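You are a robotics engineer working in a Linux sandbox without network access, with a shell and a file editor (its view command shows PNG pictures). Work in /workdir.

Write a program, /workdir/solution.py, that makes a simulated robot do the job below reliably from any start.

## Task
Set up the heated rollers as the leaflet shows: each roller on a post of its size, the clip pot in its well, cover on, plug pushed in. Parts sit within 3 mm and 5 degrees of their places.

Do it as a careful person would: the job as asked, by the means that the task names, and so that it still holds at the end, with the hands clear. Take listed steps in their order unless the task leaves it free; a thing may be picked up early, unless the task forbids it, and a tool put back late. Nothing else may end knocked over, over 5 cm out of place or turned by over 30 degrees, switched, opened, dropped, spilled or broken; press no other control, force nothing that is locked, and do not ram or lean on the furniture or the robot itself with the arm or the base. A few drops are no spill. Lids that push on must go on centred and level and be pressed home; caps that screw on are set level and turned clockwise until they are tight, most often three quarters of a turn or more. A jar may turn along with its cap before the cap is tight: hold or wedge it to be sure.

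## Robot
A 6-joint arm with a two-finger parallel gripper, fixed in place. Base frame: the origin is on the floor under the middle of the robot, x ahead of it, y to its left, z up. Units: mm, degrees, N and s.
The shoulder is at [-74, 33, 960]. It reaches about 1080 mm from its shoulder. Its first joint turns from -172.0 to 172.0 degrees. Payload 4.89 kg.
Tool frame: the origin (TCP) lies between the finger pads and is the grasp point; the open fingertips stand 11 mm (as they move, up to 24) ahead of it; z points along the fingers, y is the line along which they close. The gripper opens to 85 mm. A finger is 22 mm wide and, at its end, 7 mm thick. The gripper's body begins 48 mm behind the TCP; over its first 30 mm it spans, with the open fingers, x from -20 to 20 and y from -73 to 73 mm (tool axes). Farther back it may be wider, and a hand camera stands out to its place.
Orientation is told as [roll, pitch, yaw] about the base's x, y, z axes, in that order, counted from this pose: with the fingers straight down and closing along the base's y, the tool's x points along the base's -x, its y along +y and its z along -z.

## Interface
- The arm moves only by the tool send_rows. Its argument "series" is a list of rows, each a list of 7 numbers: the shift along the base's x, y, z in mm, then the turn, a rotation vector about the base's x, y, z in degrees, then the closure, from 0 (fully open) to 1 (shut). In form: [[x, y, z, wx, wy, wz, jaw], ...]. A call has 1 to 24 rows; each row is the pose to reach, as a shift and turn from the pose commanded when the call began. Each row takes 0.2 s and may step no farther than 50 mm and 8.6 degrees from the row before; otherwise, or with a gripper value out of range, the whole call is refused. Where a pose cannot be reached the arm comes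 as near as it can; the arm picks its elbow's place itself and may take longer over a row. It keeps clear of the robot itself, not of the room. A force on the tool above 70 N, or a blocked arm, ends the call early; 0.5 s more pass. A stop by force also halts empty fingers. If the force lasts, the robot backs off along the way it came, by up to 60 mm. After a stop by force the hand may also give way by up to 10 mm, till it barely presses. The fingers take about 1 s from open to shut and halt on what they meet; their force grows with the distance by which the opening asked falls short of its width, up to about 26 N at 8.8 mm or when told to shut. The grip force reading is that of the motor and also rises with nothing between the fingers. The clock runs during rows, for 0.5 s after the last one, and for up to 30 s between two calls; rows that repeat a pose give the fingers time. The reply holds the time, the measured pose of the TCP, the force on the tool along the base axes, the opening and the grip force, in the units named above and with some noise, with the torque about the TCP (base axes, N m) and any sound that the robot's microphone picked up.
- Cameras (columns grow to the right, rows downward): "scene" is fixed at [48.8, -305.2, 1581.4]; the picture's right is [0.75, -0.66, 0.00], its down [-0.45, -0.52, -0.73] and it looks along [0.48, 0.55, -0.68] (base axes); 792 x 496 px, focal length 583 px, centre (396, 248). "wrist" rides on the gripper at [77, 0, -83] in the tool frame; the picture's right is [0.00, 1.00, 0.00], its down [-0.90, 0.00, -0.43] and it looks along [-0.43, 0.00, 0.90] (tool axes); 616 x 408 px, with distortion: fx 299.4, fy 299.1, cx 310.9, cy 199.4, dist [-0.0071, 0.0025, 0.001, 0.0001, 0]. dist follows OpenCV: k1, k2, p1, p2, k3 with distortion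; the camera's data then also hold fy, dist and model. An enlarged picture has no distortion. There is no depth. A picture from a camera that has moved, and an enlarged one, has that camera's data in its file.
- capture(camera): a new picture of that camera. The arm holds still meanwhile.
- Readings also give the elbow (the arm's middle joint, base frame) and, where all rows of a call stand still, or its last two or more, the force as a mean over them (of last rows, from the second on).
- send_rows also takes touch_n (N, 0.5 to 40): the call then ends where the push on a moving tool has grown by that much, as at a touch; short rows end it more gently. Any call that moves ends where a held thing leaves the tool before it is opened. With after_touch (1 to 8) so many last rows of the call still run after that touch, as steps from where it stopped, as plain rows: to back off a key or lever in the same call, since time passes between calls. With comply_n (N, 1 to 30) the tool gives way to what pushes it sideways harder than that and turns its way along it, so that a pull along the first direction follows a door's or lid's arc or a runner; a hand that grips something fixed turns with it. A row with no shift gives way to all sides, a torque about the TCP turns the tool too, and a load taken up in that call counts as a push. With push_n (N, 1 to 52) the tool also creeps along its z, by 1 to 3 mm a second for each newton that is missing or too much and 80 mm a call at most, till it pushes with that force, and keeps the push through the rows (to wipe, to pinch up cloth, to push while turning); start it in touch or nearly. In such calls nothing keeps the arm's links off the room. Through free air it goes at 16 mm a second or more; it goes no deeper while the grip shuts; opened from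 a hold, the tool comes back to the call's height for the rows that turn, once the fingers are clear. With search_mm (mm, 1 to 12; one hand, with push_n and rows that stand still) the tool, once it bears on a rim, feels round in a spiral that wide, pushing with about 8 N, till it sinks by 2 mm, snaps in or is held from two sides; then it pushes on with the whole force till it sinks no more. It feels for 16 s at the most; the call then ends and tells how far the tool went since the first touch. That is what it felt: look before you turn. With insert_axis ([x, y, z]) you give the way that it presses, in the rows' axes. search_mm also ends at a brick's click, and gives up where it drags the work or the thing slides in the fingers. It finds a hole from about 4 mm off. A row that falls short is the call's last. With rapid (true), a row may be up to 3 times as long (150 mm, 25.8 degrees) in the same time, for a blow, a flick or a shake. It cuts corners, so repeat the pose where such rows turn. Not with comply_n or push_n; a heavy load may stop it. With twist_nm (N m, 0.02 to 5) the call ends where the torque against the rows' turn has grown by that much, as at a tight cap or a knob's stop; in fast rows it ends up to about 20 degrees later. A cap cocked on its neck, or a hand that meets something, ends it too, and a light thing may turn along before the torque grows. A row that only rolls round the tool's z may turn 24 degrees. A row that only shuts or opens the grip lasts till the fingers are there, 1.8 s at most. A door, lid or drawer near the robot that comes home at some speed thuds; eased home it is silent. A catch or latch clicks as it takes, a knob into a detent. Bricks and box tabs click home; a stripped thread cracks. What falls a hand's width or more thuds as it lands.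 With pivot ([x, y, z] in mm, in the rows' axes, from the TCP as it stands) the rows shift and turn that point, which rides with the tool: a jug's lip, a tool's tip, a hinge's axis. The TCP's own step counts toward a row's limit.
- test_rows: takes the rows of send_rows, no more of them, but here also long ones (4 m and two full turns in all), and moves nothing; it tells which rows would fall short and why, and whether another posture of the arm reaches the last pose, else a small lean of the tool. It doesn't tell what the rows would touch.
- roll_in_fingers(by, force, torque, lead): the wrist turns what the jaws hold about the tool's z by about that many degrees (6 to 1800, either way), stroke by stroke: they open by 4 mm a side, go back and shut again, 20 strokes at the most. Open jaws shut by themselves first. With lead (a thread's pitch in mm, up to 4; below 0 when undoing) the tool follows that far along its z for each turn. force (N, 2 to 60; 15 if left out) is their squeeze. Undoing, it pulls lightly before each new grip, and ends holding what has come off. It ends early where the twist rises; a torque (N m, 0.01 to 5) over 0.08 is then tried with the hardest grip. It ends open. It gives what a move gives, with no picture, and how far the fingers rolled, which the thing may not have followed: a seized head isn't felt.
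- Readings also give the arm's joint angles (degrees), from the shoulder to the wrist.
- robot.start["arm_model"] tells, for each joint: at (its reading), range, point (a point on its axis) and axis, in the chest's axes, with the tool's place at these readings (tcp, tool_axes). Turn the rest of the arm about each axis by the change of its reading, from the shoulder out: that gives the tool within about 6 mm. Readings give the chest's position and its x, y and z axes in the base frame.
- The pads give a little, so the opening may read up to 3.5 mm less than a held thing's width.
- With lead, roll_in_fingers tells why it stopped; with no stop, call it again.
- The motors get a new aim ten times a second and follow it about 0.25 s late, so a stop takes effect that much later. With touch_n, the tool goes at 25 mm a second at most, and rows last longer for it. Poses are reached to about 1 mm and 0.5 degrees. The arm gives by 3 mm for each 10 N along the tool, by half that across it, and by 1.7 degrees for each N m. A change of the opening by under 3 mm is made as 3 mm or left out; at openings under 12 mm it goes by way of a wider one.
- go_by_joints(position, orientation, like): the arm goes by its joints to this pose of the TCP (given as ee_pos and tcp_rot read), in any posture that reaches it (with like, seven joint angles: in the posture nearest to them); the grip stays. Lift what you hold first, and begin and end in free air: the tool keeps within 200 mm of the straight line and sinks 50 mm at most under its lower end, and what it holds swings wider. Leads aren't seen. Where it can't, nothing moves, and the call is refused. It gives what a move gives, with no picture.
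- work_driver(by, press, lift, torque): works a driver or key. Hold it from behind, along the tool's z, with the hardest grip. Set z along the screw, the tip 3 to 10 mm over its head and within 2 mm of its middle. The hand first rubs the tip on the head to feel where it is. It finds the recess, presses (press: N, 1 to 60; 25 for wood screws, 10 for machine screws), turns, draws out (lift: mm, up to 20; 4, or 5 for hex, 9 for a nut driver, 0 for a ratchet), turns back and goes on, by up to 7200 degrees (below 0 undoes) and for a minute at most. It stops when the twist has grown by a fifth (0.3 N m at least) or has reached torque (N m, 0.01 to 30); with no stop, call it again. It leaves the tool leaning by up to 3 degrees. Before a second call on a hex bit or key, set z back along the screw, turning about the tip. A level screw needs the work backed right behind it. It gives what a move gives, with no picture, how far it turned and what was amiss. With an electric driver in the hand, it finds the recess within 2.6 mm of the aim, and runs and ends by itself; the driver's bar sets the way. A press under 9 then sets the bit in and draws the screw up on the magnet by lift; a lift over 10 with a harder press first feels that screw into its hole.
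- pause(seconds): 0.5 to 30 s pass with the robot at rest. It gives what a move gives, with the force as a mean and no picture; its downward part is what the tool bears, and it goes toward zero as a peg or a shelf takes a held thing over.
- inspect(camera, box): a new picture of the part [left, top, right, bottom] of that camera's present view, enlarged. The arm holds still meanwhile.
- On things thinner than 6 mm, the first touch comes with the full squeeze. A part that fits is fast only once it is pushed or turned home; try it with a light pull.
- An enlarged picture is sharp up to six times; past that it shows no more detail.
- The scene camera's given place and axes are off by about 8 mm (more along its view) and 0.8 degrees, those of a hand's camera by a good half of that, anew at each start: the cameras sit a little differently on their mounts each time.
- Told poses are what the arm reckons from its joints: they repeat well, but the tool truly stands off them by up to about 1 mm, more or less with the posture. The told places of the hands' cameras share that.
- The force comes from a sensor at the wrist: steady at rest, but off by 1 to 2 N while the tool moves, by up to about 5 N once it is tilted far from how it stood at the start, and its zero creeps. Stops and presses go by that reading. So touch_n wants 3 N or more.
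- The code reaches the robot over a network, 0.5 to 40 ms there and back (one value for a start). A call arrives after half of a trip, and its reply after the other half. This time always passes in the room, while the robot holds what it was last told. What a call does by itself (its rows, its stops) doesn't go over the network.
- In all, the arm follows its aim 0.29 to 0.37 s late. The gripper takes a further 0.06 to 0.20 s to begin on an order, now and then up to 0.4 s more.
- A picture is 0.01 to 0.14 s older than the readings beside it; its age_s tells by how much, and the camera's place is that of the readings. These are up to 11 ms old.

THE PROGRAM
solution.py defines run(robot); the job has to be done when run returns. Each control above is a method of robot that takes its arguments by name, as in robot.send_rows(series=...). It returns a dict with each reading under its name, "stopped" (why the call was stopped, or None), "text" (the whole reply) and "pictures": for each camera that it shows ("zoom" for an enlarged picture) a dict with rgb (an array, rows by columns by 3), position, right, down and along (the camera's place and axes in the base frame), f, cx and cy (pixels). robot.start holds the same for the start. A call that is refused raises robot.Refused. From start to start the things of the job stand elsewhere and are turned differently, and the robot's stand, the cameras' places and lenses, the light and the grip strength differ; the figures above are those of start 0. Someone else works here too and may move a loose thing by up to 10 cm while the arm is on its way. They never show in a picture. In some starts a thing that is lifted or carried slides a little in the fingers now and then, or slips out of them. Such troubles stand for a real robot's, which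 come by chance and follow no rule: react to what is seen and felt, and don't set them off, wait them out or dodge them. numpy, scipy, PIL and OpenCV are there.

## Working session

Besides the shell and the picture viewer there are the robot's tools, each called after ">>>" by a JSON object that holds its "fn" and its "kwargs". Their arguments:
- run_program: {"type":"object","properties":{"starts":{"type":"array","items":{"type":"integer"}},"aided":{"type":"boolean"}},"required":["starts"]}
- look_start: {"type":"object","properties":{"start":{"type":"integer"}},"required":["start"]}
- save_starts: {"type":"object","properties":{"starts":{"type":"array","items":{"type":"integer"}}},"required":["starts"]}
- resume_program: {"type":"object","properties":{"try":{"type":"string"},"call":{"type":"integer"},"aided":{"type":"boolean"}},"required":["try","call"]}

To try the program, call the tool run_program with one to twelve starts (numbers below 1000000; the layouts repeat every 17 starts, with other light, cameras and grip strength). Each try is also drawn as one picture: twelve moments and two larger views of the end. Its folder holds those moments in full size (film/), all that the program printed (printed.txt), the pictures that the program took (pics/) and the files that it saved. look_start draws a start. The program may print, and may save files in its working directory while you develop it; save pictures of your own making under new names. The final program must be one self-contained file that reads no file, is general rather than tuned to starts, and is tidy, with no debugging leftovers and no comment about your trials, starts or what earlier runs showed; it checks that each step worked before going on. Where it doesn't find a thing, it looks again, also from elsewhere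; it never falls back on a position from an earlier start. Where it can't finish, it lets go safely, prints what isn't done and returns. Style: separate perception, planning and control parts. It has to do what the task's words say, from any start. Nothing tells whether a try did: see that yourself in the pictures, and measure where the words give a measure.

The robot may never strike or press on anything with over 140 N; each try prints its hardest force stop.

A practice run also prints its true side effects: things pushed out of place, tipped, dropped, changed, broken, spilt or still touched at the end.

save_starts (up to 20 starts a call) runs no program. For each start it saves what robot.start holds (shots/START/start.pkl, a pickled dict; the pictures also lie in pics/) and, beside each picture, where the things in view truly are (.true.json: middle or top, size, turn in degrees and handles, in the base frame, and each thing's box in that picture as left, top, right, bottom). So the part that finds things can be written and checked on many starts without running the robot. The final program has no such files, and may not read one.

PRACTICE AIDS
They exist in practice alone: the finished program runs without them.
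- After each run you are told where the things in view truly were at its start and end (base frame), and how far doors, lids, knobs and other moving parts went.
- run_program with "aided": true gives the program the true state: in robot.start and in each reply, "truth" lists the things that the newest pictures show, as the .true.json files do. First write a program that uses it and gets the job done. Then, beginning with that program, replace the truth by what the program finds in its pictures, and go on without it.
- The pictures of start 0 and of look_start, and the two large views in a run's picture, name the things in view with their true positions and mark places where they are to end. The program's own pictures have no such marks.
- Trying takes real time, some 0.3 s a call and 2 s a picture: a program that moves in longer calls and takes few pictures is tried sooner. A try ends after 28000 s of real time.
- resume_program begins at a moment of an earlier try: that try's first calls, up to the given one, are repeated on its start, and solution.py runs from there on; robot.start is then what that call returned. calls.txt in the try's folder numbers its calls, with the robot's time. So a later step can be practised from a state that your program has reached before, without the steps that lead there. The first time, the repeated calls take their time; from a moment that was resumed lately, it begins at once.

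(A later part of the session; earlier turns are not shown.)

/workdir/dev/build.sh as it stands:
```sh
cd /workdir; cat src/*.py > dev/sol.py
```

```bash
cd /workdir && cat src/c1_view.py src/c2_heater.py
```

```text
# ======================================================================================
# Perception
# ======================================================================================

class Mount:
    """How a camera truly sits: a shift and a turn from where it is said to be."""

    def __init__(self):
        self.error = np.zeros(6)


class View:
    """One picture and the camera that took it."""

    def __init__(self, picture, mount, tool=None, opening=None):
        axes = np.stack([picture["right"], picture["down"], picture["along"]], 1)
        self.told = frame(picture["position"], Rotation.from_matrix(axes).as_matrix())
        self.mount, self.tool, self.opening = mount, tool, opening
        self.focal = np.array([picture["f"], picture.get("fy", picture["f"])], float)
        self.centre = np.array([picture["cx"], picture["cy"]], float) - 0.5
        self.distortion = np.array(picture.get("dist", np.zeros(5)), float)
        self.image = cv2.GaussianBlur(picture["rgb"].astype(np.float32), (0, 0), 0.7)
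        self.size = np.array(self.image.shape[1::-1])
        self._cached = (None, None)

    @property
    def pose(self):
        key = self.mount.error.tobytes()
        if key != self._cached[0]:
            self._cached = (key, nudged(self.told, self.mount.error))
        return self._cached[1]

    @property
    def eye(self):
        return self.pose[:3, 3]

    def project(self, points):
        local = (np.asarray(points) - self.eye) @ self.pose[:3, :3]
        depth = np.maximum(local[..., 2], 1e-3)
        x, y = np.clip(local[..., 0] / depth, -3, 3), np.clip(local[..., 1] / depth, -3, 3)
        k1, k2, p1, p2, k3 = self.distortion
        r = np.minimum(x * x + y * y, 2.5)
        gain = 1 + r * (k1 + r * (k2 + r * k3))
        return np.stack([x * gain + 2 * p1 * x * y + p2 * (r + 2 * x * x),
                         y * gain + 2 * p2 * x * y + p1 * (r + 2 * y * y)],
                        -1) * self.focal + self.centre

    def on_level(self, pixels, height):
        """Where the rays through these pixels meet the level plane at this height."""
        flat = (np.asarray(pixels, float) - self.centre) / self.focal
        flat = cv2.undistortPoints(flat.reshape(-1, 1, 2), np.eye(3), self.distortion)[:, 0]
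        rays = np.column_stack([flat, np.ones(len(flat))]) @ self.pose[:3, :3].T
        return self.eye + rays * ((height - self.eye[2]) / np.minimum(rays[:, 2:], -1e-3))

    def scale(self, point):
        """Pixels to the millimetre at this point."""
        return self.focal[0] / max((point - self.eye) @ self.pose[:3, 2], 1.0)

    @staticmethod
    def sample(layer, pixels):
        flat = np.ascontiguousarray(pixels, np.float32).reshape(-1, 2)
        rows = -(-len(flat) // 1024)
        padded = np.resize(flat, (rows, 1024, 2))
        values = cv2.remap(layer, padded, None, cv2.INTER_LINEAR)
        return values.reshape(rows * 1024, -1)[:len(flat)].reshape(
            pixels.shape[:-1] + layer.shape[2:])

    @cached_property
    def clear(self):
        """1 where the picture shows the room, 0 on the hand's own fingers and at the border."""
        mask = np.ones(self.image.shape[:2], np.uint8)
        if self.tool is not None:
            fingers = carry(self.tool, finger_balls(self.opening)[:, :3])
            for finger in np.split(self.project(fingers), 2):
                cv2.fillConvexPoly(mask, cv2.convexHull(finger.astype(np.int32)), 0)
            for *place, radius in body_balls(self.opening):
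                if place[2] > -85:
                    point = carry(self.tool, place)
                    cv2.circle(mask, tuple(self.project(point).astype(int).tolist()),
                               int(1.4 * radius * self.scale(point)), 0, -1)
        margin = 2 * round(self.focal[0] / 150) + 1
        mask = cv2.erode(mask, np.ones((margin, margin)))
        mask[[0, -1]] = mask[:, [0, -1]] = 0
        return mask.astype(np.float32)

    @cached_property
    def colours(self):
        """For each kind of part, how surely each pixel has its colour."""
        hue, saturation, value = cv2.split(cv2.cvtColor(self.image / 255, cv2.COLOR_RGB2HSV))
        lit = np.clip(value / 0.04 - 1.5, 0, 1) * self.clear
        return {kind: (lit * np.clip((kind.hue_range - np.abs(wrap(hue - kind.hue))) / 8 + 0.5, 0, 1)
                       * np.clip((saturation - kind.saturation) / 0.1 + 0.5, 0, 1))
                for kind in KINDS}

    def unmasked(self):
        """The same view with the fingers left in."""
        other = copy.copy(self)
        other.clear = np.ones_like(self.clear)
        return other

    def hiding(self, solids, margin=2.0):
        """The same view without what these solids cover."""
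        other = copy.copy(self)
        other.clear = self.clear * (1 - self.covered_by(solids, margin))
        other.__dict__.pop("colours", None)
        return other

    def covered_by(self, solids, margin):
        mask = np.zeros(self.image.shape[:2], np.uint8)
        for solid in solids:
            corners = solid.corners(margin)
            if np.all((corners - self.eye) @ self.pose[:3, 2] > 0):
                pixels = np.round(self.project(corners)).astype(np.int32)
                cv2.fillConvexPoly(mask, cv2.convexHull(pixels), 1)
        return mask

    def sees(self, points):
        return self.sample(self.clear, self.project(points)) > 0.99


@dataclass(eq=False)
class Outline:
    """Points on a thing's edges in its own frame: the way the edge runs, the way out across
    it, and the mix of red, green and blue that rises on the way out."""
    points: np.ndarray
    along: np.ndarray
    outward: np.ndarray
    rise: np.ndarray

    @staticmethod
    def of(points, along, outward, rise):
        return Outline(*(np.array(np.broadcast_to(a, np.shape(points)), float)
                         for a in (points, along, outward, rise)))

    @staticmethod
    def line(start, end, outward, rise, count):
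        return Outline.of(np.linspace(start, end, count), unit(np.subtract(end, start)),
                          outward, rise)

    @staticmethod
    def circle(centre, radius, rise, count=24):
        spokes = ring(1.0, 0.0, count)
        return Outline.of(centre + radius * spokes, np.cross(Z, spokes), spokes, rise)

    @staticmethod
    def rectangle(centre, half, corner, rise, spacing):
        sides = []
        for out, along in ((X, Y), (-X, Y), (Y, X), (-Y, X)):
            middle = centre + out * (np.abs(out[:2]) @ half)
            reach = along[:2] @ half - corner
            sides.append(Outline.line(middle - reach * along, middle + reach * along, out, rise,
                                      max(3, round(2 * reach / spacing))))
        return Outline.join(sides)

    @staticmethod
    def box(centre, half, rounding, rise, eye, spacing, corner=0.0):
        """The silhouette of a box with rounded edges; rounder upright corners are left out."""
        core, eye = np.subtract(half, rounding), eye - centre
        lines = [Outline.of(np.zeros((0, 3)), X, Y, rise)]
        for axis, p, q in itertools.product(range(2 if corner else 3), (1, -1), (1, -1)):
            along, first, second = np.roll(np.eye(3), -axis, 0) * np.array([[1], [p], [q]])
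            middle = (first + second) * core
            if ((eye - middle) @ first > rounding) != ((eye - middle) @ second > rounding):
                out = unit(np.cross(along, eye - middle))
                out *= np.sign(out @ (first + second))
                middle = centre + middle + rounding * out
                reach = (core[axis] - corner - 0.5) * along
                lines.append(Outline.line(middle - reach, middle + reach, out, rise,
                                          max(3, round(2 * core[axis] / spacing))))
        return Outline.join(lines)

    @staticmethod
    def join(outlines):
        return Outline(*(np.concatenate(arrays) for arrays in zip(*(
            (o.points, o.along, o.outward, o.rise) for o in outlines))))

    def only(self, keep):
        return Outline(self.points[keep], self.along[keep], self.outward[keep], self.rise[keep])

    def moved(self, pose):
        return Outline(carry(pose, self.points), self.along @ pose[:3, :3].T,
                       self.outward @ pose[:3, :3].T, self.rise)


BRIGHTER = np.ones(3) / 3
WARMER = np.array([0.7, 0.0, -0.7])


@dataclass(eq=False)
class Edges:
    """Where the points of an outline were found in one view."""
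    view: View
    points: np.ndarray
    pixels: np.ndarray
    normals: np.ndarray
    weight: float
    sought: int

    def errors(self, pose):
        """In pixels of the plain picture, however much this one is enlarged."""
        apart = self.view.project(carry(pose, self.points)) - self.pixels
        return (apart * self.normals).sum(1) * self.weight


def find_edges(view, outline, pose, reach, least=4.0):
    """Looks across each point of the outline, so many plain pixels each way, for its edge."""
    placed = outline.moved(pose)
    pixels = view.project(placed.points)
    along = unit(view.project(placed.points + 0.1 * placed.along) - pixels)
    normals = np.stack([along[:, 1], -along[:, 0]], 1)
    out = view.project(placed.points + 0.1 * placed.outward) - pixels
    normals *= np.where((normals * out).sum(1) < 0, -1, 1)[:, None]
    zoom = max(1.0, view.focal[0] / 450)
    offsets = np.arange(-math.ceil(2 * reach * zoom) - 2, math.ceil(2 * reach * zoom) + 3) / 2
    probes = pixels[:, None] + normals[:, None] * offsets[:, None]
    profile = (view.sample(view.image, probes) * placed.rise[:, None]).sum(2)
    slope = profile[:, 2:] - profile[:, :-2]
    slope *= view.sample(view.clear, probes)[:, 1:-1] > 0.99
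    before, here, after = slope[:, :-2], slope[:, 1:-1], slope[:, 2:]
    nearness = 1 - 0.5 * (offsets[2:-2] / offsets[-2]) ** 2
    peaks = np.where((here >= before) & (here >= after), here * nearness, 0)
    rows, best = np.arange(len(pixels)), peaks.argmax(1)
    before, here, after = before[rows, best], here[rows, best], after[rows, best]
    fraction = 0.25 * (before - after) / np.minimum(before - 2 * here + after, -1e-6)
    found = pixels + normals * (offsets[best + 2] + np.clip(fraction, -0.5, 0.5))[:, None]
    visible = view.sample(view.clear, pixels) > 0.99
    good = visible & (peaks[rows, best] > least / zoom)
    return Edges(view, outline.points[good], found[good], normals[good], 1 / zoom,
                 int(visible.sum()))


def solve_robustly(errors, count, spread):
    """The step that makes the errors least; errors far beyond the spread count for little."""
    step = np.zeros(count)
    for _ in range(4):
        now = errors(step)
        slopes = np.stack([errors(step + 1e-3 * axis) - now for axis in np.eye(count)], 1) / 1e-3
        change = np.zeros(count)
        for _ in range(5):
            weighted = slopes.T / (1 + ((now + slopes @ change) / spread) ** 2)
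            weighted[:, -count:] = slopes.T[:, -count:]
            change = -np.linalg.solve(weighted @ slopes, weighted @ now)
        step += change
        if np.abs(change).max() < 0.02:
            break
    return step


def fit_outline(views, outline_of, pose, leeway, reaches, pivot=None):
    """Moves the pose until the outline lies on the edges in the views.

    The leeway tells how far the pose may be off (0: not at all) along and about its own axes,
    or those of the pivot. Gives the pose and the share of the outline that was found on edges.
    """
    if pivot is not None:
        offset = inverse(pivot) @ pose
        pivot, share = fit_outline(
            views, lambda view, at: outline_of(view, at @ offset).moved(offset), pivot, leeway,
            reaches)
        return pivot @ offset, share
    leeway = np.asarray(leeway, float)
    free = np.flatnonzero(leeway)
    spread_out = np.eye(6)[free]
    start, step = pose, np.zeros(len(free))
    for reach in reaches:
        edges = [find_edges(view, outline_of(view, pose), pose, reach) for view in views]

        def errors(change):
            moved = nudged(start, (step + change) @ spread_out)
            return np.concatenate([*(e.errors(moved) for e in edges),
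                                   (step + change) / leeway[free]])

        step = step + solve_robustly(errors, len(free), max(0.3, reach / 5))
        pose = nudged(start, step @ spread_out)
    hits = sum((np.abs(e.errors(pose)) < 0.8).sum() for e in edges)
    return pose, hits / max(sum(e.sought for e in edges), 12)


class Plan:
    """A level square of the room, drawn from above."""

    def __init__(self, centre, half, step):
        self.step = step
        self.xs = centre[0] + np.arange(-half, half + step / 2, step)
        self.ys = centre[1] + np.arange(-half, half + step / 2, step)

    def draw(self, view, layer, height):
        """The layer of a view as it falls on the plane at this height, and where it is seen."""
        pixels = view.project(np.stack(np.broadcast_arrays(self.xs, self.ys[:, None], height), -1))
        return view.sample(layer, pixels), view.sample(view.clear, pixels) > 0.99

    def slopes(self, view, layer, height, full):
        """The layer's slope along x and y, scaled so that a rise by `full` counts about 1."""
        drawn, seen = self.draw(view, layer, height)
        drawn = cv2.GaussianBlur(drawn, (0, 0), 0.8)
        slope = np.stack(np.gradient(drawn)[::-1], -1) * 3 / full
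        slope /= np.sqrt(1 + (slope ** 2).sum(-1, keepdims=True))
        return slope * cv2.erode(seen.astype(np.uint8), np.ones((5, 5)))[..., None]

    def gather(self, layer, offsets, weights):
        """For each place, the weighted mean of the layer's values at these offsets from it."""
        cells = np.round(offsets[:, :2] / self.step).astype(int)
        pad = np.abs(cells).max()
        padded = np.pad(layer, ((pad, pad), (pad, pad), (0, 0))).astype(np.float32)
        planes = [np.ascontiguousarray(plane) for plane in padded.transpose(2, 0, 1)]
        total = np.zeros(layer.shape[:2], np.float32)
        rows, columns = total.shape
        for (x, y), weight in zip(cells + pad, weights):
            for plane, share in zip(planes, weight):
                total += np.float32(share) * plane[y:y + rows, x:x + columns]
        return total / len(offsets)

    def along_outline(self, slopes, outline):
        return self.gather(slopes, outline.points, outline.outward[:, :2])

    def best(self, score_at, yaws, height, count=1, apart=60.0):
        """The best few level poses, each with its score, that lie apart from one another."""
        best = np.full((len(self.ys), len(self.xs)), -np.inf)
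        best_yaw = np.zeros(best.shape)
        for yaw in yaws:
            score = score_at(level((0, 0, 0), yaw))
            best_yaw[score > best] = yaw
            best = np.maximum(best, score)
        found = []
        for _ in range(count):
            row, column = np.unravel_index(best.argmax(), best.shape)
            x, y = self.xs[column], self.ys[row]
            found.append((level((x, y, height), best_yaw[row, column]), float(best[row, column])))
            best[np.hypot(self.xs - x, self.ys[:, None] - y) < apart] = -np.inf
        return found


def contrast_across(views, layer_of, outline, poses, offset, full):
    """For each pose: how well a layer rises across the outline, from -1 to 1."""
    turned = poses[:, :3, :3].transpose(0, 2, 1)
    sides = [(outline.points + side * offset * outline.outward) @ turned + poses[:, None, :3, 3]
             for side in (1, -1)]
    total, count = np.zeros((2, len(poses)))
    for view in views:
        sigma = max(0.5, 0.4 * offset * view.scale(sides[0][0, 0]))
        layer = np.dstack([cv2.GaussianBlur(layer_of(view), (0, 0), min(sigma, 10)), view.clear])
        outside, inside = (view.sample(layer, view.project(points)) for points in sides)
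        seen = np.minimum(outside[..., 1], inside[..., 1]) > 0.99
        total += (np.tanh((outside[..., 0] - inside[..., 0]) / full) * seen).sum(1)
        count += seen.sum(1)
    return total / np.maximum(count, len(outline.points) * 0.6)


def poses_about(pose, xs, ys, yaws):
    grid = lattice(xs, ys, yaws)
    poses = np.tile(np.eye(4), (len(grid), 1, 1))
    poses[:, :2, 3], poses[:, :3, :3] = grid[:, :2], turn(grid[:, 2:] * Z)
    return pose @ poses


def span(reach, step):
    return np.arange(-reach, reach + step / 2, step)


def warmth(view):
    """High on wood, low on what is white, grey or clear."""
    return np.log((view.image[..., 0] + 12) / (view.image[..., 2] + 12))


def lightness(view):
    return np.log(view.image.mean(2) + 12)


def post_tops():
    return [(np.array([x, y, POST_HEIGHT]), POST_TOP_RADII[kind])
            for kind, y in POST_ROWS.items() for x in POST_COLUMNS]


def deck_outline(spacing=8.0):
    return Outline.rectangle(Z * DECK_EDGE_HEIGHT, DECK_HALF, 12, BRIGHTER, spacing)


def heater_outline(view, pose):
    """The dark deck, down to the ledge on the sides that face the camera, and the post tops."""
    deck = deck_outline()
    facing = ((carry(inverse(pose), view.eye) - deck.points) * deck.outward).sum(1) > 0
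    deck.points[facing, 2] = LEDGE_HEIGHT
    return Outline.join([deck] + [Outline.circle(centre, radius, -BRIGHTER, 12)
                                  for centre, radius in post_tops()])


def inlet_outline():
    end_face = frame(INLET, np.stack([Y, Z, X], 1))
    return Outline.rectangle(np.zeros(3), INLET_HALF, 1.5, BRIGHTER, 1.5).moved(end_face)


def fit_heater(view, heater, taken, covered, leeway=(3, 3, 0, 0, 0, 1.5), reaches=(9, 4, 2, 1.5)):
    """Fits the heater with parts in the taken seats. Under the cover its deck is left out."""
    hidden = view.covered_by([Part(s.kind, heater @ frame(s.place)).solid for s in taken], 3.0)
    pieces = [Outline.circle(seat.place + Z * seat.kind.length / 2, seat.kind.radius - RING_WIDTH,
                             BRIGHTER, 12) for seat in taken if seat.kind is not POT]
    if unit(carry(inverse(heater), view.eye) - INLET)[0] > 0.3:
        pieces.append(inlet_outline())

    def outline_of(view, pose):
        bare = heater_outline(view, pose)
        shown = view.sample(hidden, view.project(carry(pose, bare.points))) == 0
        return Outline.join([bare.only(shown & (not covered)), *pieces])

    return fit_outline([view], outline_of, heater, leeway, reaches)


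def finger_outline(view, pose):
    """The pads of the fully open fingers, in the tool's frame."""
    lines = []
    for side in (1, -1):
        lines += [Outline.line((-8, 43.1 * side, 10.9), (4, 43.1 * side, 10.9), Z, BRIGHTER, 12),
                  Outline.line((-12, 43.1 * side, 6), (-12, 43.1 * side, -14), -X, BRIGHTER, 8),
                  Outline.line((11, 44.1 * side, 8), (11, 44.1 * side, -23), -side * Y,
                               -BRIGHTER, 8),
                  Outline.line((11, 49.2 * side, 1), (11, 49.2 * side, -23), side * Y,
                               -BRIGHTER, 8)]
    return Outline.join(lines)


def search_heater(view, centre, half, yaws, step, count=1):
    """Likely poses of the heater: a dark deck with bright posts on it."""
    plan, light = Plan(centre, half, step), lightness(view)
    edge = plan.slopes(view, light, centre[2] + DECK_EDGE_HEIGHT, 0.4)
    tops = plan.draw(view, light, centre[2] + POST_HEIGHT - 4)[0]
    tops = cv2.GaussianBlur(tops, (0, 0), 3 / step) - cv2.GaussianBlur(tops, (0, 0), 14 / step)
    tops = np.tanh(tops / 0.2)[..., None]
    deck = deck_outline(20.0)
    posts = np.array([place for place, _ in post_tops()])

    def score_at(pose):
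        return (0.65 * plan.along_outline(edge, deck.moved(pose))
                + 0.35 * plan.gather(tops, carry(pose, posts), np.ones((len(posts), 1))))

    return plan.best(score_at, yaws, centre[2], count)


def find_heater(view, centre, half, yaws, taken=(), covered=False, rise=0.0):
    """The heater about this place in a close view, or None; it may stand higher by the rise."""
    fits = [fit_heater(view, pose, taken, covered, (10, 10, rise, 0, 0, 5), (5, 3, 2))
            for pose, _ in search_heater(view, centre, half, yaws, 4.0, 3)]
    pose, share = max(fits, key=lambda fit: fit[1])
    return pose if share > 0.45 else None


def fingers_in_camera(views):
    """Where the TCP lies in the camera's own frame, told by the open fingers; or None."""
    found = []
    for view in views:
        bare = view.unmasked()
        pose, share = fit_outline([bare], finger_outline, view.tool, (4, 4, 6, 0.4, 0.4, 0.4),
                                  (9, 6, 3, 2, 1.5))
        if share > 0.6:
            found.append(carry(inverse(view.pose), pose[:3, 3]))
    return np.median(found, 0) if found else None


def calibrate(views, guesses):
    """Finds the heater's pose and the hand camera's mount together, from several sides.

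    The guesses are the heater's poses as each view alone shows it. The views leave open how
    far along the tool the camera sits; the fingers tell that.
    """
    mount, first = views[0].mount, views[0]
    leeway = np.array([50, 50, 50, 20, 6, 6, 6, 1, 1, 1])
    start, step = guesses[0], np.concatenate([np.zeros(4), mount.error])
    tcp = None

    def apply(values):
        mount.error = values[4:]
        return nudged(start, (*values[:3], 0, 0, values[3]))

    def errors(change):
        pose = apply(step + change)
        known = (step + change) / leeway
        if tcp is not None:
            known[2] = 30 * carry(inverse(first.tool) @ first.pose, tcp)[2]
        return np.concatenate([*(e.errors(pose) for e in edges), known])

    for stage, reach in enumerate((2.0, 3.0, 2.0, 2.0, 1.5)):
        if stage == 3:
            tcp = fingers_in_camera(views)
        edges = [find_edges(view, heater_outline(view, guess), guess, reach)
                 for view, guess in zip(views, guesses)]
        for spread in (5.0, 1.0, 0.3):
            step = step + solve_robustly(errors, len(step), spread)
        guesses = [apply(step)] * len(views)
    hits = sum((np.abs(e.errors(guesses[0])) < 0.8).sum() for e in edges)
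    return guesses[0], hits / max(sum(e.sought for e in edges), 1)
```

```bash
cd /workdir && grep -n "TAKE cover" runs/010_start1/log.txt; awk '/TAKE clip/{f=1} f' runs/010_start1/log.txt | head -60 | cut -c1-200;  awk '/TAKE cover/{f=1} f' runs/010_start5/log.txt | head -24 | cut -c1-200; cat dev/common.py dev/sh.py
```

```text
196: 320.3 TAKE cover [390.7  -1.2   0. ] home [ 0.   0.  49.5] slant 0 tilt 0 cost 4.8
 293.0 TAKE clip pot [-188.9  137.1   38. ] home [109.   0.  80.] slant 0 tilt 0 cost 0.3
 298.5    send 16 {'touch_n': 6.0}  F [0.5 0.2 1.1] [-188.7  137.5   63.8] 
 302.1    took 43.7
 305.5 #50 line_up
 305.5    fit check_hold [0.1 0.3 0.3] [-0.  -0.7 -0. ] share 0.68
 305.5    fit track_heater [-0.1 -0.3  0. ] [ 0.   0.  -0.3] share 0.72
 310.0    send 13 {'touch_n': 7.0}  F [-0.9  0.9  5.7] [109.6   0.6 106.2] 
 310.0    release, off [-0.5  0.5  0. ] [-0.  -0.2 -0.1]
 312.7 #51 confirm_part
 312.7    fit confirm_part [-0.4  0.7  0.2] [-0.9  0.9 -0. ] share 0.55
 315.4 #52 review_heater
 315.4    fit track_heater [-0.1  0.   0. ] [0.  0.  0.1] share 0.84
 318.2 #53 find_cover
 320.3 #54 sight_thing
 320.3    fit sight_thing [2.  0.3 0. ] [0. 0. 1.] share 0.61
 320.3 TAKE cover [390.7  -1.2   0. ] home [ 0.   0.  49.5] slant 0 tilt 0 cost 4.8
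 325.3    send 16 {'touch_n': 6.0}  F [ 0.8 -0.1  1.3] [390.7  -0.3 108.2] 
 328.2    took 16.0
 332.3 #55 line_up
 332.3    fit check_hold [-1.7  0.1  6.8] [-0.  -1.9  0. ] share 0.53
 332.3    fit track_heater [ 0.1 -0.5 -0. ] [ 0.  0. -0.] share 0.70
 333.5 #56 line_up
 333.5    fit check_hold [-0.5  0.3  2.7] [0.2 1.7 0.1] share 0.65
 333.5    fit track_heater [0.  0.1 0. ] [ 0.   0.  -0.1] share 0.67
 336.7    send 6 {'touch_n': 7.0}  F [ 0.5  1.2 -2.3] [  1.3   0.5 165. ] 
 338.3    send 5 {'touch_n': 10.0}  F [-1.2  1.3  4.8] [  1.2   0.3 163.5] 
 338.3    release, off [-0.8  0.1  4. ] [0.1 0.  0. ]
 341.7 #57 confirm_cover
 341.7    fit confirm_cover [-0.   0.4 -4.5] [0.2 0.4 0. ] share 0.73
 341.7 PRINT Looking again: the cover does not sit in its place.
 345.2 #58 review_heater
 345.2    fit track_heater [0.2 0.2 0. ] [0.  0.  0.1] share 0.71
 346.6 #59 survey
 349.3 #60 survey
 353.8 #61 survey
 353.8    verdict no large roller [55.2 46.3 89. ]
 353.8    verdict no large roller [-0.8 46.3 89. ]
 353.8    verdict no large roller [-56.8  46.3  89. ]
 353.8    verdict no large roller [-112.8   46.3   89. ]
 353.8    verdict no medium roller [55.2 -2.7 89. ]
 353.8    verdict no medium roller [-56.8  -2.7  89. ]
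 353.8    verdict no medium roller [-0.8 -2.7 89. ]
 353.8    verdict no small roller [ 55.2 -47.6  89. ]
 353.8    verdict no small roller [ -0.8 -47.6  89. ]
 353.8    verdict no small roller [-56.8 -47.6  89. ]
 353.8    verdict no small roller [-112.8  -47.6   89. ]
 353.8    verdict no clip pot [109.   0.  80.]
 361.1 #62 survey
 363.8 #63 survey
 368.3 #64 survey
 373.1 #65 survey
 375.9 #66 survey
 380.4 #67 survey
 386.2 #68 survey
 388.9 #69 survey
 393.4 #70 survey
 393.4    verdict no medium roller [-112.8   -2.7   89. ]
 397.9 #71 survey
 400.6 #72 survey
 405.6 #73 survey
 322.8 TAKE cover [350.1  73.1   0. ] home [ 0.   0.  49.5] slant 0 tilt 0 cost 5.6
 326.6    send 15 {'touch_n': 6.0}  F [ 0.3 -0.5 -0.1] [350.   73.4 109.1] 
 329.5    took 16.1
 333.2 #56 line_up
 333.2    fit check_hold [0.  0.1 4.8] [ 0.1  0.2 -0. ] share 0.50
 333.2    fit track_heater [-0.1  0.  -0. ] [ 0.   0.  -0.1] share 0.77
 334.3 #57 line_up
 334.3    fit check_hold [-0.2  0.3  0.1] [-0.  0. -0.] share 0.51
 334.3    fit track_heater [-0.  -0.3  0. ] [ 0.  0. -0.] share 0.79
 337.7    send 6 {'touch_n': 7.0}  F [-0.1  0.9 -3.3] [  0.1   0.8 161. ] 
 339.3    send 5 {'touch_n': 10.0}  F [-0.5 -0.3  1.8] [  0.2   1.  159. ] 
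 339.3    release, off [-0.  -0.5  3.9] [0.1 0.2 0.2]
 342.7 #58 confirm_cover
 342.7    fit confirm_cover [-0.3  0.5 -4.5] [ 0.2  0.4 -0.2] share 0.75
 342.7 PRINT Looking again: the cover does not sit in its place.
 346.2 #59 review_heater
 346.2    fit track_heater [0.1 0.2 0. ] [0. 0. 0.] share 0.79
 347.6 #60 survey
 350.3 #61 survey
 354.8 #62 survey
 354.8    verdict no large roller [55.2 46.3 89. ]
 354.8    verdict no large roller [-0.8 46.3 89. ]
 354.8    verdict no large roller [-56.8  46.3  89. ]
 354.8    verdict no large roller [-112.8   46.3   89. ]
import os,glob,pickle,time,subprocess
subprocess.run(['bash','/workdir/dev/build.sh'])
from sol import *
np.set_printoptions(precision=2,suppress=True,linewidth=170)
DS=sorted(glob.glob('/workdir/runs/00[89]_start*/data.pkl'),key=lambda p:int(p.split('start')[1].split('/')[0])%17)
def num(p): return int(p.split('start')[1].split('/')[0])
def load(p): return pickle.load(open(p,'rb'))
def mk(s,mount):
    if s['cam']=='scene': return View(s,Mount())
    if 'tool' in s: return View(s,mount,s['tool'],s['opening'])
    return View(s,mount,frame(s['p'],s['R']),s['width'])
def u8(v): return np.ascontiguousarray(np.clip(v.image,0,255).astype(np.uint8))
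def dots(im,px,c=(255,0,0),r=8):
    for u in np.reshape(px,(-1,2)):
        if np.abs(u).max()<5000: cv2.circle(im,tuple(np.int32(u*16).tolist()),r,c,-1,cv2.LINE_AA,4)
    return im
def sheet(ims,cols,out='/workdir/pics/a.png',sc=1):
    h=max(i.shape[0] for i in ims); w=max(i.shape[1] for i in ims); W=np.zeros((h*-(-len(ims)//cols),w*cols,3),np.uint8)
    for k,i in enumerate(ims): W[k//cols*h:k//cols*h+i.shape[0],k%cols*w:k%cols*w+i.shape[1]]=i if i.ndim==3 else i[...,None]
    if sc!=1: W=cv2.resize(W,None,fx=sc,fy=sc,interpolation=cv2.INTER_AREA if sc<1 else cv2.INTER_CUBIC)
    cv2.imwrite(out,W[...,::-1])
def trueH(i):
    import json
    T=json.load(open(f'/workdir/shots/{i}/pics/000_scene.true.json'))['things']; pl=[t for t in T if 'plug' in t['name']][0]
    return level([*pl['centre'][:2],740],pl['yaw']-180)@frame([-220,-149.3,0])
import sys,pickle,os
from PIL import Image, ImageDraw
S=pickle.load(open(sys.argv[1],'rb')); S=S['shots'] if isinstance(S,dict) else S; out=sys.argv[2]; cols=int(sys.argv[3]); sel=sys.argv[4:]
sc=float(os.environ.get('SC',1))
L=[(i,s) for i,s in enumerate(S) if s['tag'] in sel or str(i) in sel]
ims=[Image.fromarray(s['rgb']) for i,s in L]
ims=[i.resize((int(i.width*sc),int(i.height*sc)),Image.LANCZOS) for i in ims]
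w=max(i.width for i in ims);h=max(i.height for i in ims)
W=Image.new('RGB',(w*cols,h*((len(ims)+cols-1)//cols))); d=ImageDraw.Draw(W)
for k,im in enumerate(ims):
    W.paste(im,((k%cols)*w,(k//cols)*h)); d.text(((k%cols)*w+3,(k//cols)*h+3),f"{L[k][0]} {L[k][1]['tag']}",fill=(255,0,0))
W.save(out)
```

```bash
cd /workdir && cat src/c3_parts.py src/c4_things.py
```

```text
def part_outline(kind, view, pose):
    """The edges of a roller or the pot that this view can see."""
    eye, radius, half = carry(inverse(pose), view.eye), kind.radius, kind.length / 2
    tint, blue = np.array(kind.tint), Z
    rim_rise = -tint if kind is POT else -blue
    spokes = ring(1.0, 0.0, 32)
    around = np.cross(Z, spokes)
    facing = spokes @ eye - radius
    near = facing > 0.12 * np.linalg.norm(eye)
    pieces = []

    def arc(keep, height, outward, rise, inset=0.0):
        pieces.append(Outline.of(spokes * (radius - inset) + Z * height, around, outward,
                                 rise).only(keep))

    for end in (1, -1):
        if end * eye[2] > half:
            arc(facing < 0, end * (half - 0.8), spokes, rim_rise)
        else:
            arc(near, end * (half - 0.8), end * Z, rim_rise)
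        if kind is POT:
            arc(near, LABEL[end > 0], end * Z, -blue)
        else:
            arc(near, end * (half - RING_WIDTH), end * Z, BRIGHTER)
    if kind is not POT and eye[2] - half > 0.25 * np.linalg.norm(eye):
        arc(slice(None), half, spokes, BRIGHTER, RING_WIDTH)
    away = math.hypot(*eye[:2])
    if away > 1.5 * radius:
        spans = ((-half + 3, LABEL[0] - 2), (LABEL[1] + 2, half - 3)) if kind is POT else (
            (-half + 7, -3), (3, half - 7))
        for side, (low, high) in itertools.product((1, -1), spans):
            out = turn(Z * side * math.degrees(math.acos(radius / away))) @ (eye * (1, 1, 0)) / away
            foot = out * (radius - 0.3)
            pieces.append(Outline.line(foot + Z * low, foot + Z * high, out, -tint, 5))
    return Outline.join(pieces)


@cache
def coloured_patches(kind):
    """Points spread over the coloured faces of a part, and each one's normal times its area."""
    radius, half = kind.radius, kind.length / 2
    if kind is POT:
        spans, faces, disc = ((-half, LABEL[0], 1), (LABEL[1], half, 3)), (1, -1), radius
    else:
        spans, faces, disc = ((RING_WIDTH - half, half - RING_WIDTH, 5),), (1,), radius - RING_WIDTH
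    points, areas = [], []
    for low, high, count in spans:
        for row in range(count):
            spokes = ring(1.0, 0.0, 12) @ turn(Z * 15 * row)
            points.append(spokes * radius + Z * (low + (row + 0.5) * (high - low) / count))
            areas.append(spokes * 2 * np.pi * radius / 12 * (high - low) / count)
    for end in faces:
        face = np.concatenate([ring(0.35 * disc, end * half, 3), ring(0.8 * disc, end * half, 9)])
        points.append(face)
        areas.append(np.tile(Z * end * np.pi * disc ** 2 / len(face), (len(face), 1)))
    return np.concatenate(points), np.concatenate(areas)


class Evidence:
    """What some views say for and against a part of one kind being at a place.

    Its colour speaks for it, the bare room against it; other parts and the fingers may hide it.
    """

    def __init__(self, kind, views, others=()):
        self.kind, self.views = kind, views
        self.unknown = [np.maximum(1 - view.clear, sum(
            view.colours[other] for other in KINDS if other is not kind)) for view in views]
        for part in others:
            self.set_aside(part)

    def set_aside(self, part):
        self.unknown = [np.maximum(unknown, view.covered_by([part.solid], 1.0))
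                        for view, unknown in zip(self.views, self.unknown)]

    def layers(self, near, blur):
        """For each view, how far each pixel speaks for and against; blurred by so many mm."""
        layers = []
        for view, unknown in zip(self.views, self.unknown):
            colour, counts = view.colours[self.kind], np.clip(1 - unknown, 0, 1)
            layer = np.dstack([colour * counts, (1 - colour) * counts]).astype(np.float32)
            sigma = float(np.clip(blur * view.scale(near), 0.5, 12))
            layers.append(cv2.GaussianBlur(layer, (0, 0), sigma))
        return layers

    def weigh(self, centres, axes, layers):
        """For each pose, the area (mm²) that speaks for it and the area that speaks against."""
        points, areas = coloured_patches(self.kind)
        glancing = 0.3 * np.linalg.norm(areas, axis=1)  # seen so flat, a face may lose its colour
        side = unit(np.cross(axes, (0.6, 0.79, 0.1)))
        rotations = np.stack([side, np.cross(axes, side), axes], 1)
        points, areas = points @ rotations + centres[:, None], areas @ rotations
        pro, contra = np.zeros((2, len(centres)))
        for view, layer in zip(self.views, layers):
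            shown = (areas * unit(view.eye - centres)[:, None]).sum(2)
            votes = view.sample(layer, view.project(points))
            pro += (votes[..., 0] * np.maximum(shown, 0)).sum(1)
            contra += (votes[..., 1] * np.maximum(shown - glancing, 0)).sum(1)
        return pro, contra

    def judge(self, pose):
        centre, axis = pose[:3, 3], pose[:3, 2]
        pro, contra = self.weigh(centre[None], axis[None], self.layers(centre, 0.5))
        return float(pro[0]), float(contra[0])

    def match(self, near, spread, floor=-np.inf, axis=None, sway=0.25):
        """The pose about this place that the colours speak for most."""
        random = np.random.default_rng(0)
        axes = unit(random.normal(size=(240, 3))) if axis is None else np.tile(axis, (40, 1))
        if axis is None:
            axes[:60, 2] = 0
            axes = unit(axes * np.where(axes[:, 2:] < 0, -1, 1))
        centres = np.tile(near, (len(axes), 1))
        for blur, rounds in ((3.0, 6), (1.2, 8)):
            layers = self.layers(near, blur)
            for _ in range(rounds):
                copies = max(2, 240 // len(axes))
                fresh = np.repeat(np.arange(copies) > 0, len(axes))[:, None]
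                centres, axes = np.tile(centres, (copies, 1)), np.tile(axes, (copies, 1))
                centres = centres + fresh * random.normal(size=centres.shape) * spread
                axes = unit(axes + fresh * random.normal(size=axes.shape) * sway)
                centres[:, 2] = np.maximum(centres[:, 2], floor + depth_below(self.kind, axes))
                pro, contra = self.weigh(centres, axes, layers)
                order = np.argsort(1.3 * contra - pro)[:max(8, len(axes) // 8)]
                centres, axes = centres[order], axes[order]
                spread, sway = spread * 0.8, sway * 0.82
        return axis_frame(centres[0], axes[0])

    def likely_places(self, points):
        """How much of the colour lies about each point in the views that see it."""
        total, count = np.zeros(len(points)), np.zeros(len(points))
        for view, unknown in zip(self.views, self.unknown):
            colour = (view.colours[self.kind] * np.clip(1 - unknown, 0, 1)).astype(np.float32)
            blur = 0.5 * self.kind.radius * view.focal[0] / np.linalg.norm(
                points - view.eye, axis=1).min().clip(250)
            pixels = view.project(points)
            seen = view.sample(view.clear, pixels)
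            total += seen * np.log(view.sample(cv2.GaussianBlur(colour, (0, 0), blur), pixels) + 0.03)
            count += seen
        return np.where(count > 1.5, np.exp(total / np.maximum(count, 1)), 0)


def depth_below(kind, axes):
    """How far a part with this axis reaches down from its middle."""
    upright = np.abs(axes[..., 2]).clip(0, 1)
    return kind.length / 2 * upright + kind.radius * np.sqrt(1 - upright ** 2)


def fit_part(kind, views, pose, leeway=(4, 4, 4, 8, 8, 0), reaches=(3, 2, 1.5)):
    pose, share = fit_outline(views, partial(part_outline, kind), pose, leeway, reaches)
    return Part(kind, pose, share)


def label_vote(view, pose):
    """Above zero if the pot's label reads upright: its tall line lies just below its middle."""
    eye = carry(inverse(pose), view.eye)
    spokes = ring(1.0, 0.0, 280)
    spokes = spokes[spokes @ unit(eye) > 0.45]
    if len(spokes) == 0:
        return 0.0
    rows = np.linspace(-10, 10, 41)
    points = carry(pose, POT.radius * spokes + (rows + np.mean(LABEL))[:, None, None] * Z)
    light = view.sample(view.image, view.project(points))[..., 1]
    ink = np.clip(0.92 - light / np.maximum(np.percentile(light, 85, axis=0), 1), 0, 0.5)
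    ink *= view.sees(points).all(0)
    return float(-5 * ink.sum(1) @ (np.sign(rows) * (np.abs(rows) < 3.4)))


def top_vote(kind, views, pose):
    """Above zero if the part is the way round that the pose says: a roller's top is coloured."""
    if kind is POT:
        return sum(label_vote(view, pose) for view in views) + 400 * pose[2, 2]
    vote, disc = 0.0, kind.radius - RING_WIDTH
    for view, end in itertools.product(views, (1, -1)):
        face = carry(pose, np.concatenate([ring(share * disc, end * kind.length / 2, 6)
                                           for share in (0.25, 0.55)]))
        shown = end * pose[:3, 2] @ unit(view.eye - face[0]) - 0.2
        pixels = view.project(face)
        counts = view.sample(view.clear - sum(
            view.colours[other] for other in KINDS if other is not kind), pixels).clip(0, 1)
        colour = np.mean((2 * view.sample(view.colours[kind], pixels) - 1) * counts)
        vote += end * max(shown, 0) * colour * 700
    return vote


def resolve_part(kind, views, pose, leeway=(4, 4, 4, 8, 8, 0)):
    """Fits a part, and turns it end for end if its top proves to be at the other end."""
    part = fit_part(kind, views, pose, leeway)
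    vote = top_vote(kind, views, part.pose)
    if vote < 0:
        shift = sum(LABEL) if kind is POT else 0.0
        part = fit_part(kind, views, nudged(part.pose, (0, 0, shift, 180, 0, 0)), leeway)
    return replace(part, top_evidence=abs(vote))


def part_near(evidence, place, floor):
    """The part of the evidence's kind about this place, or None. Standing is tried first."""
    def mark_of(part):
        pro, contra = evidence.judge(part.pose)
        good = pro > 2 * contra and pro > 250 and part.score > 0.35
        return part.score * math.sqrt(pro - contra) if good else 0.0

    resolve = partial(resolve_part, evidence.kind, evidence.views)
    parts = [resolve(evidence.match(place, 8.0, floor, Z, 0.0))]
    marks = [1.1 * mark_of(parts[0])]
    if not (marks[0] and parts[0].tilt < 3 and parts[0].score > 0.62):
        free = evidence.match(place, 8.0, floor)
        for pose in (free, evidence.match(free[:3, 3], 4.0, floor, -free[:3, 2], 0.2)):
            parts.append(resolve(pose))
            marks.append(mark_of(parts[-1]))
    return parts[np.argmax(marks)] if max(marks) else None


def find_parts(kind, views, count, known, zone, floor):
    """Up to so many parts of the kind about the points of the zone, besides the known parts."""
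    evidence = Evidence(kind, views, [part for part in known if part.kind is kind])
    found, open_places = [], np.ones(len(zone), bool)
    likely = evidence.likely_places(zone)
    for _ in range(count + 5):
        for part in (*known, *found):
            open_places &= part.solid.distance(zone) > 4
        best = np.argmax(likely * open_places)
        if len(found) == count or likely[best] * open_places[best] < 0.14:
            break
        open_places &= np.linalg.norm(zone - zone[best], axis=1) > 24
        part = part_near(evidence, zone[best], floor)
        if part and all(other.solid.distance(part.centre) > 4 for other in (*known, *found)):
            found.append(part)
            evidence.set_aside(part)
            likely = evidence.likely_places(zone)
    return found


def follow_part(view, part):
    """The part after the small slide and turn on its support that this view shows."""
    leeway = (5, 5, 0, 0, 0, 0 if part.tilt < 1 else 6)
    pose, share = fit_outline([view], partial(part_outline, part.kind), part.pose, leeway,
                              (10, 5, 2.5, 1.5), frame(part.centre))
    return replace(part, pose=pose, score=share)


def verdict_on(part, views, others):
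    """True if the views show the part where it is said to be, False if not, None if hidden."""
    alike = [other for other in others if other.kind is part.kind
             and np.linalg.norm(other.centre - part.centre) > part.kind.radius]
    pro, contra = Evidence(part.kind, views, alike).judge(part.pose)
    return None if max(pro, contra) < 120 else pro > 2 * contra


def stray_colour(view, place, solids):
    """The area (mm²) in the parts' colours about this place that the solids do not explain."""
    about = view.covered_by([Cylinder(frame(place), 60.0, 50.0)], 0.0)
    stray = (sum(view.colours.values()) > 0.7) & (about > view.covered_by(solids, 5.0))
    return cv2.erode(stray.astype(np.uint8), np.ones((5, 5))).sum() / view.scale(place) ** 2


def handle_outline(view, pose):
    return Outline.box(Z * (COVER_HEIGHT + HANDLE_HALF[2]), HANDLE_HALF, 3.0, BRIGHTER,
                       carry(inverse(pose), view.eye), 2.5)


def cover_outline(view, pose):
    half = (*COVER_HALF, COVER_HEIGHT / 2)
    shell = Outline.box(Z * half[2], half, 2.0, WARMER, carry(inverse(pose), view.eye), 12.0, 14.0)
    return Outline.join([handle_outline(view, pose), shell])


def search_cover(view, centre, half):
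    """The pose of a cover that stands level at the height of the centre, and how well it fits."""
    plan = Plan(centre, half, 3.0)
    edge = plan.slopes(view, lightness(view), centre[2] + COVER_HEIGHT + HANDLE_HALF[2] + 4, 0.25)
    rim = Plan(centre, half, 3.0).slopes(
        view, cv2.GaussianBlur(warmth(view), (0, 0), 3), centre[2] + COVER_HEIGHT * 0.7, 0.05)
    handle = Outline.rectangle(np.zeros(3), np.add(HANDLE_HALF[:2], 1), 3, BRIGHTER, 5.0)
    shell = Outline.rectangle(np.zeros(3), np.add(COVER_HALF, 3), 14, WARMER, 25.0)

    def score_at(pose):
        return (plan.along_outline(edge, handle.moved(pose))
                + plan.along_outline(rim, shell.moved(pose)))

    fits = [fit_outline([view], cover_outline, pose, (8, 8, 0, 0, 0, 5), (6, 4, 2, 1.5))
            for pose, _ in plan.best(score_at, range(0, 180, 4), centre[2], 4, 30.0)]
    return max(fits, key=lambda fit: fit[1])


def plug_outline(view, pose, with_nose=True):
    eye = carry(inverse(pose), view.eye)
    body = Outline.box(np.zeros(3), PLUG_HALF, 2.8, BRIGHTER, eye, 1.5)
    nose = Outline.box(X * (PLUG_HALF[0] + NOSE_LENGTH - NOSE_HALF[0]), NOSE_HALF, 2.8, BRIGHTER,
                       eye, 1.5)
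    at_end = np.abs(body.outward[:, 0]) > 0.3
    joined = np.where(body.points[:, 0] > 0, NOSE_HALF[1] + 2, 6.5)
    return Outline.join([body.only(~at_end | (np.abs(body.points[:, 1]) > joined)),
                         nose.only((nose.outward[:, 0] > -0.3) & with_nose)])


def search_plug(view, centre, half):
    """The pose of a plug that lies flat at the height of the centre, and how well it fits."""
    plan = Plan(centre, half, 2.0)
    light, seen = plan.draw(view, lightness(view), centre[2] + PLUG_HALF[2] + 2)
    dark = (np.tanh((cv2.blur(light, (41, 41)) - light - 0.4) / 0.2) * seen)[..., None]
    inside = np.concatenate([lattice((-11, -4, 4, 11), (-8, 0, 8), (0,)),
                             lattice((20, 25), (-5, 0, 5), (0,)), lattice((-20, -27), (0,), (0,))])
    outside = np.concatenate([lattice((-10, 0, 10), (-19, 19), (0,)),
                              lattice((-25, 26), (-14, 14), (0,)),
                              lattice((36, 42), (-5, 0, 5), (0,)), lattice((-28,), (-9, 9), (0,))])
    points = np.concatenate([inside, outside])
    weights = np.repeat([1.0, -1.0], [len(inside), len(outside)])[:, None]
    found = plan.best(lambda pose: plan.gather(dark, carry(pose, points), weights),
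                      range(0, 360, 6), centre[2] + PLUG_HALF[2], 3, 30.0)
    fits = [fit_outline([view], plug_outline, pose, (4, 4, 0, 0, 0, 6), (4, 2, 1.5))
            for pose, score in found if score > 0.55]
    return max(fits, key=lambda fit: fit[1], default=(None, 0.0))


def find_mat(views, heater):
    """The mat beyond the heater's end, or None."""
    outline = Outline.rectangle(Z * MAT_HEIGHT / 2, MAT_HALF, 8, WARMER, 40.0)
    poses = poses_about(heater @ frame((-320, 30, 0)), span(100, 10), span(120, 10), span(44, 4))
    scores = contrast_across(views, warmth, outline, poses, 10.0, 0.2)

    def silhouette_of(view, pose):
        return Outline.box(Z * MAT_HEIGHT / 2, (*MAT_HALF, MAT_HEIGHT / 2), 1.0, WARMER,
                           carry(inverse(pose), view.eye), 10.0, 6.0)

    pose, share = fit_outline(views, silhouette_of, poses[scores.argmax()], (10, 10, 0, 0, 0, 5),
                              (8, 5, 3, 2))
    return pose if scores.max() > 0.3 else None


def leaflet_corners():
    width, height = LEAFLET_SIZE
    up = turn(-X * LEAFLET_LEAN) @ Z * height
    return np.array([-X * width / 2, X * width / 2, X * width / 2 + up, -X * width / 2 + up])


def find_leaflet(views, heater):
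    """The leaflet that stands behind the heater, or None."""
    corners = leaflet_corners()
    outline = Outline.join([
        Outline.line(0.95 * a + 0.05 * b, 0.05 * a + 0.95 * b, unit((a + b) / 2 - corners.mean(0)),
                     -Z, count)
        for a, b, count in zip(corners, np.roll(corners, -1, 0), (12, 8, 4, 8))])
    poses = poses_about(heater @ frame((-20, 250, 0)), span(120, 8), span(90, 6), span(20, 2))
    scores = contrast_across(views, lambda view: 0.3 * -lightness(view) + warmth(view), outline,
                             poses, 8.0, 0.25)
    pose, share = fit_outline(views, lambda view, pose: outline, poses[scores.argmax()],
                              (8, 8, 0, 1.5, 0, 3), (6, 4, 2))
    return pose if scores.max() > 0.3 else None
```

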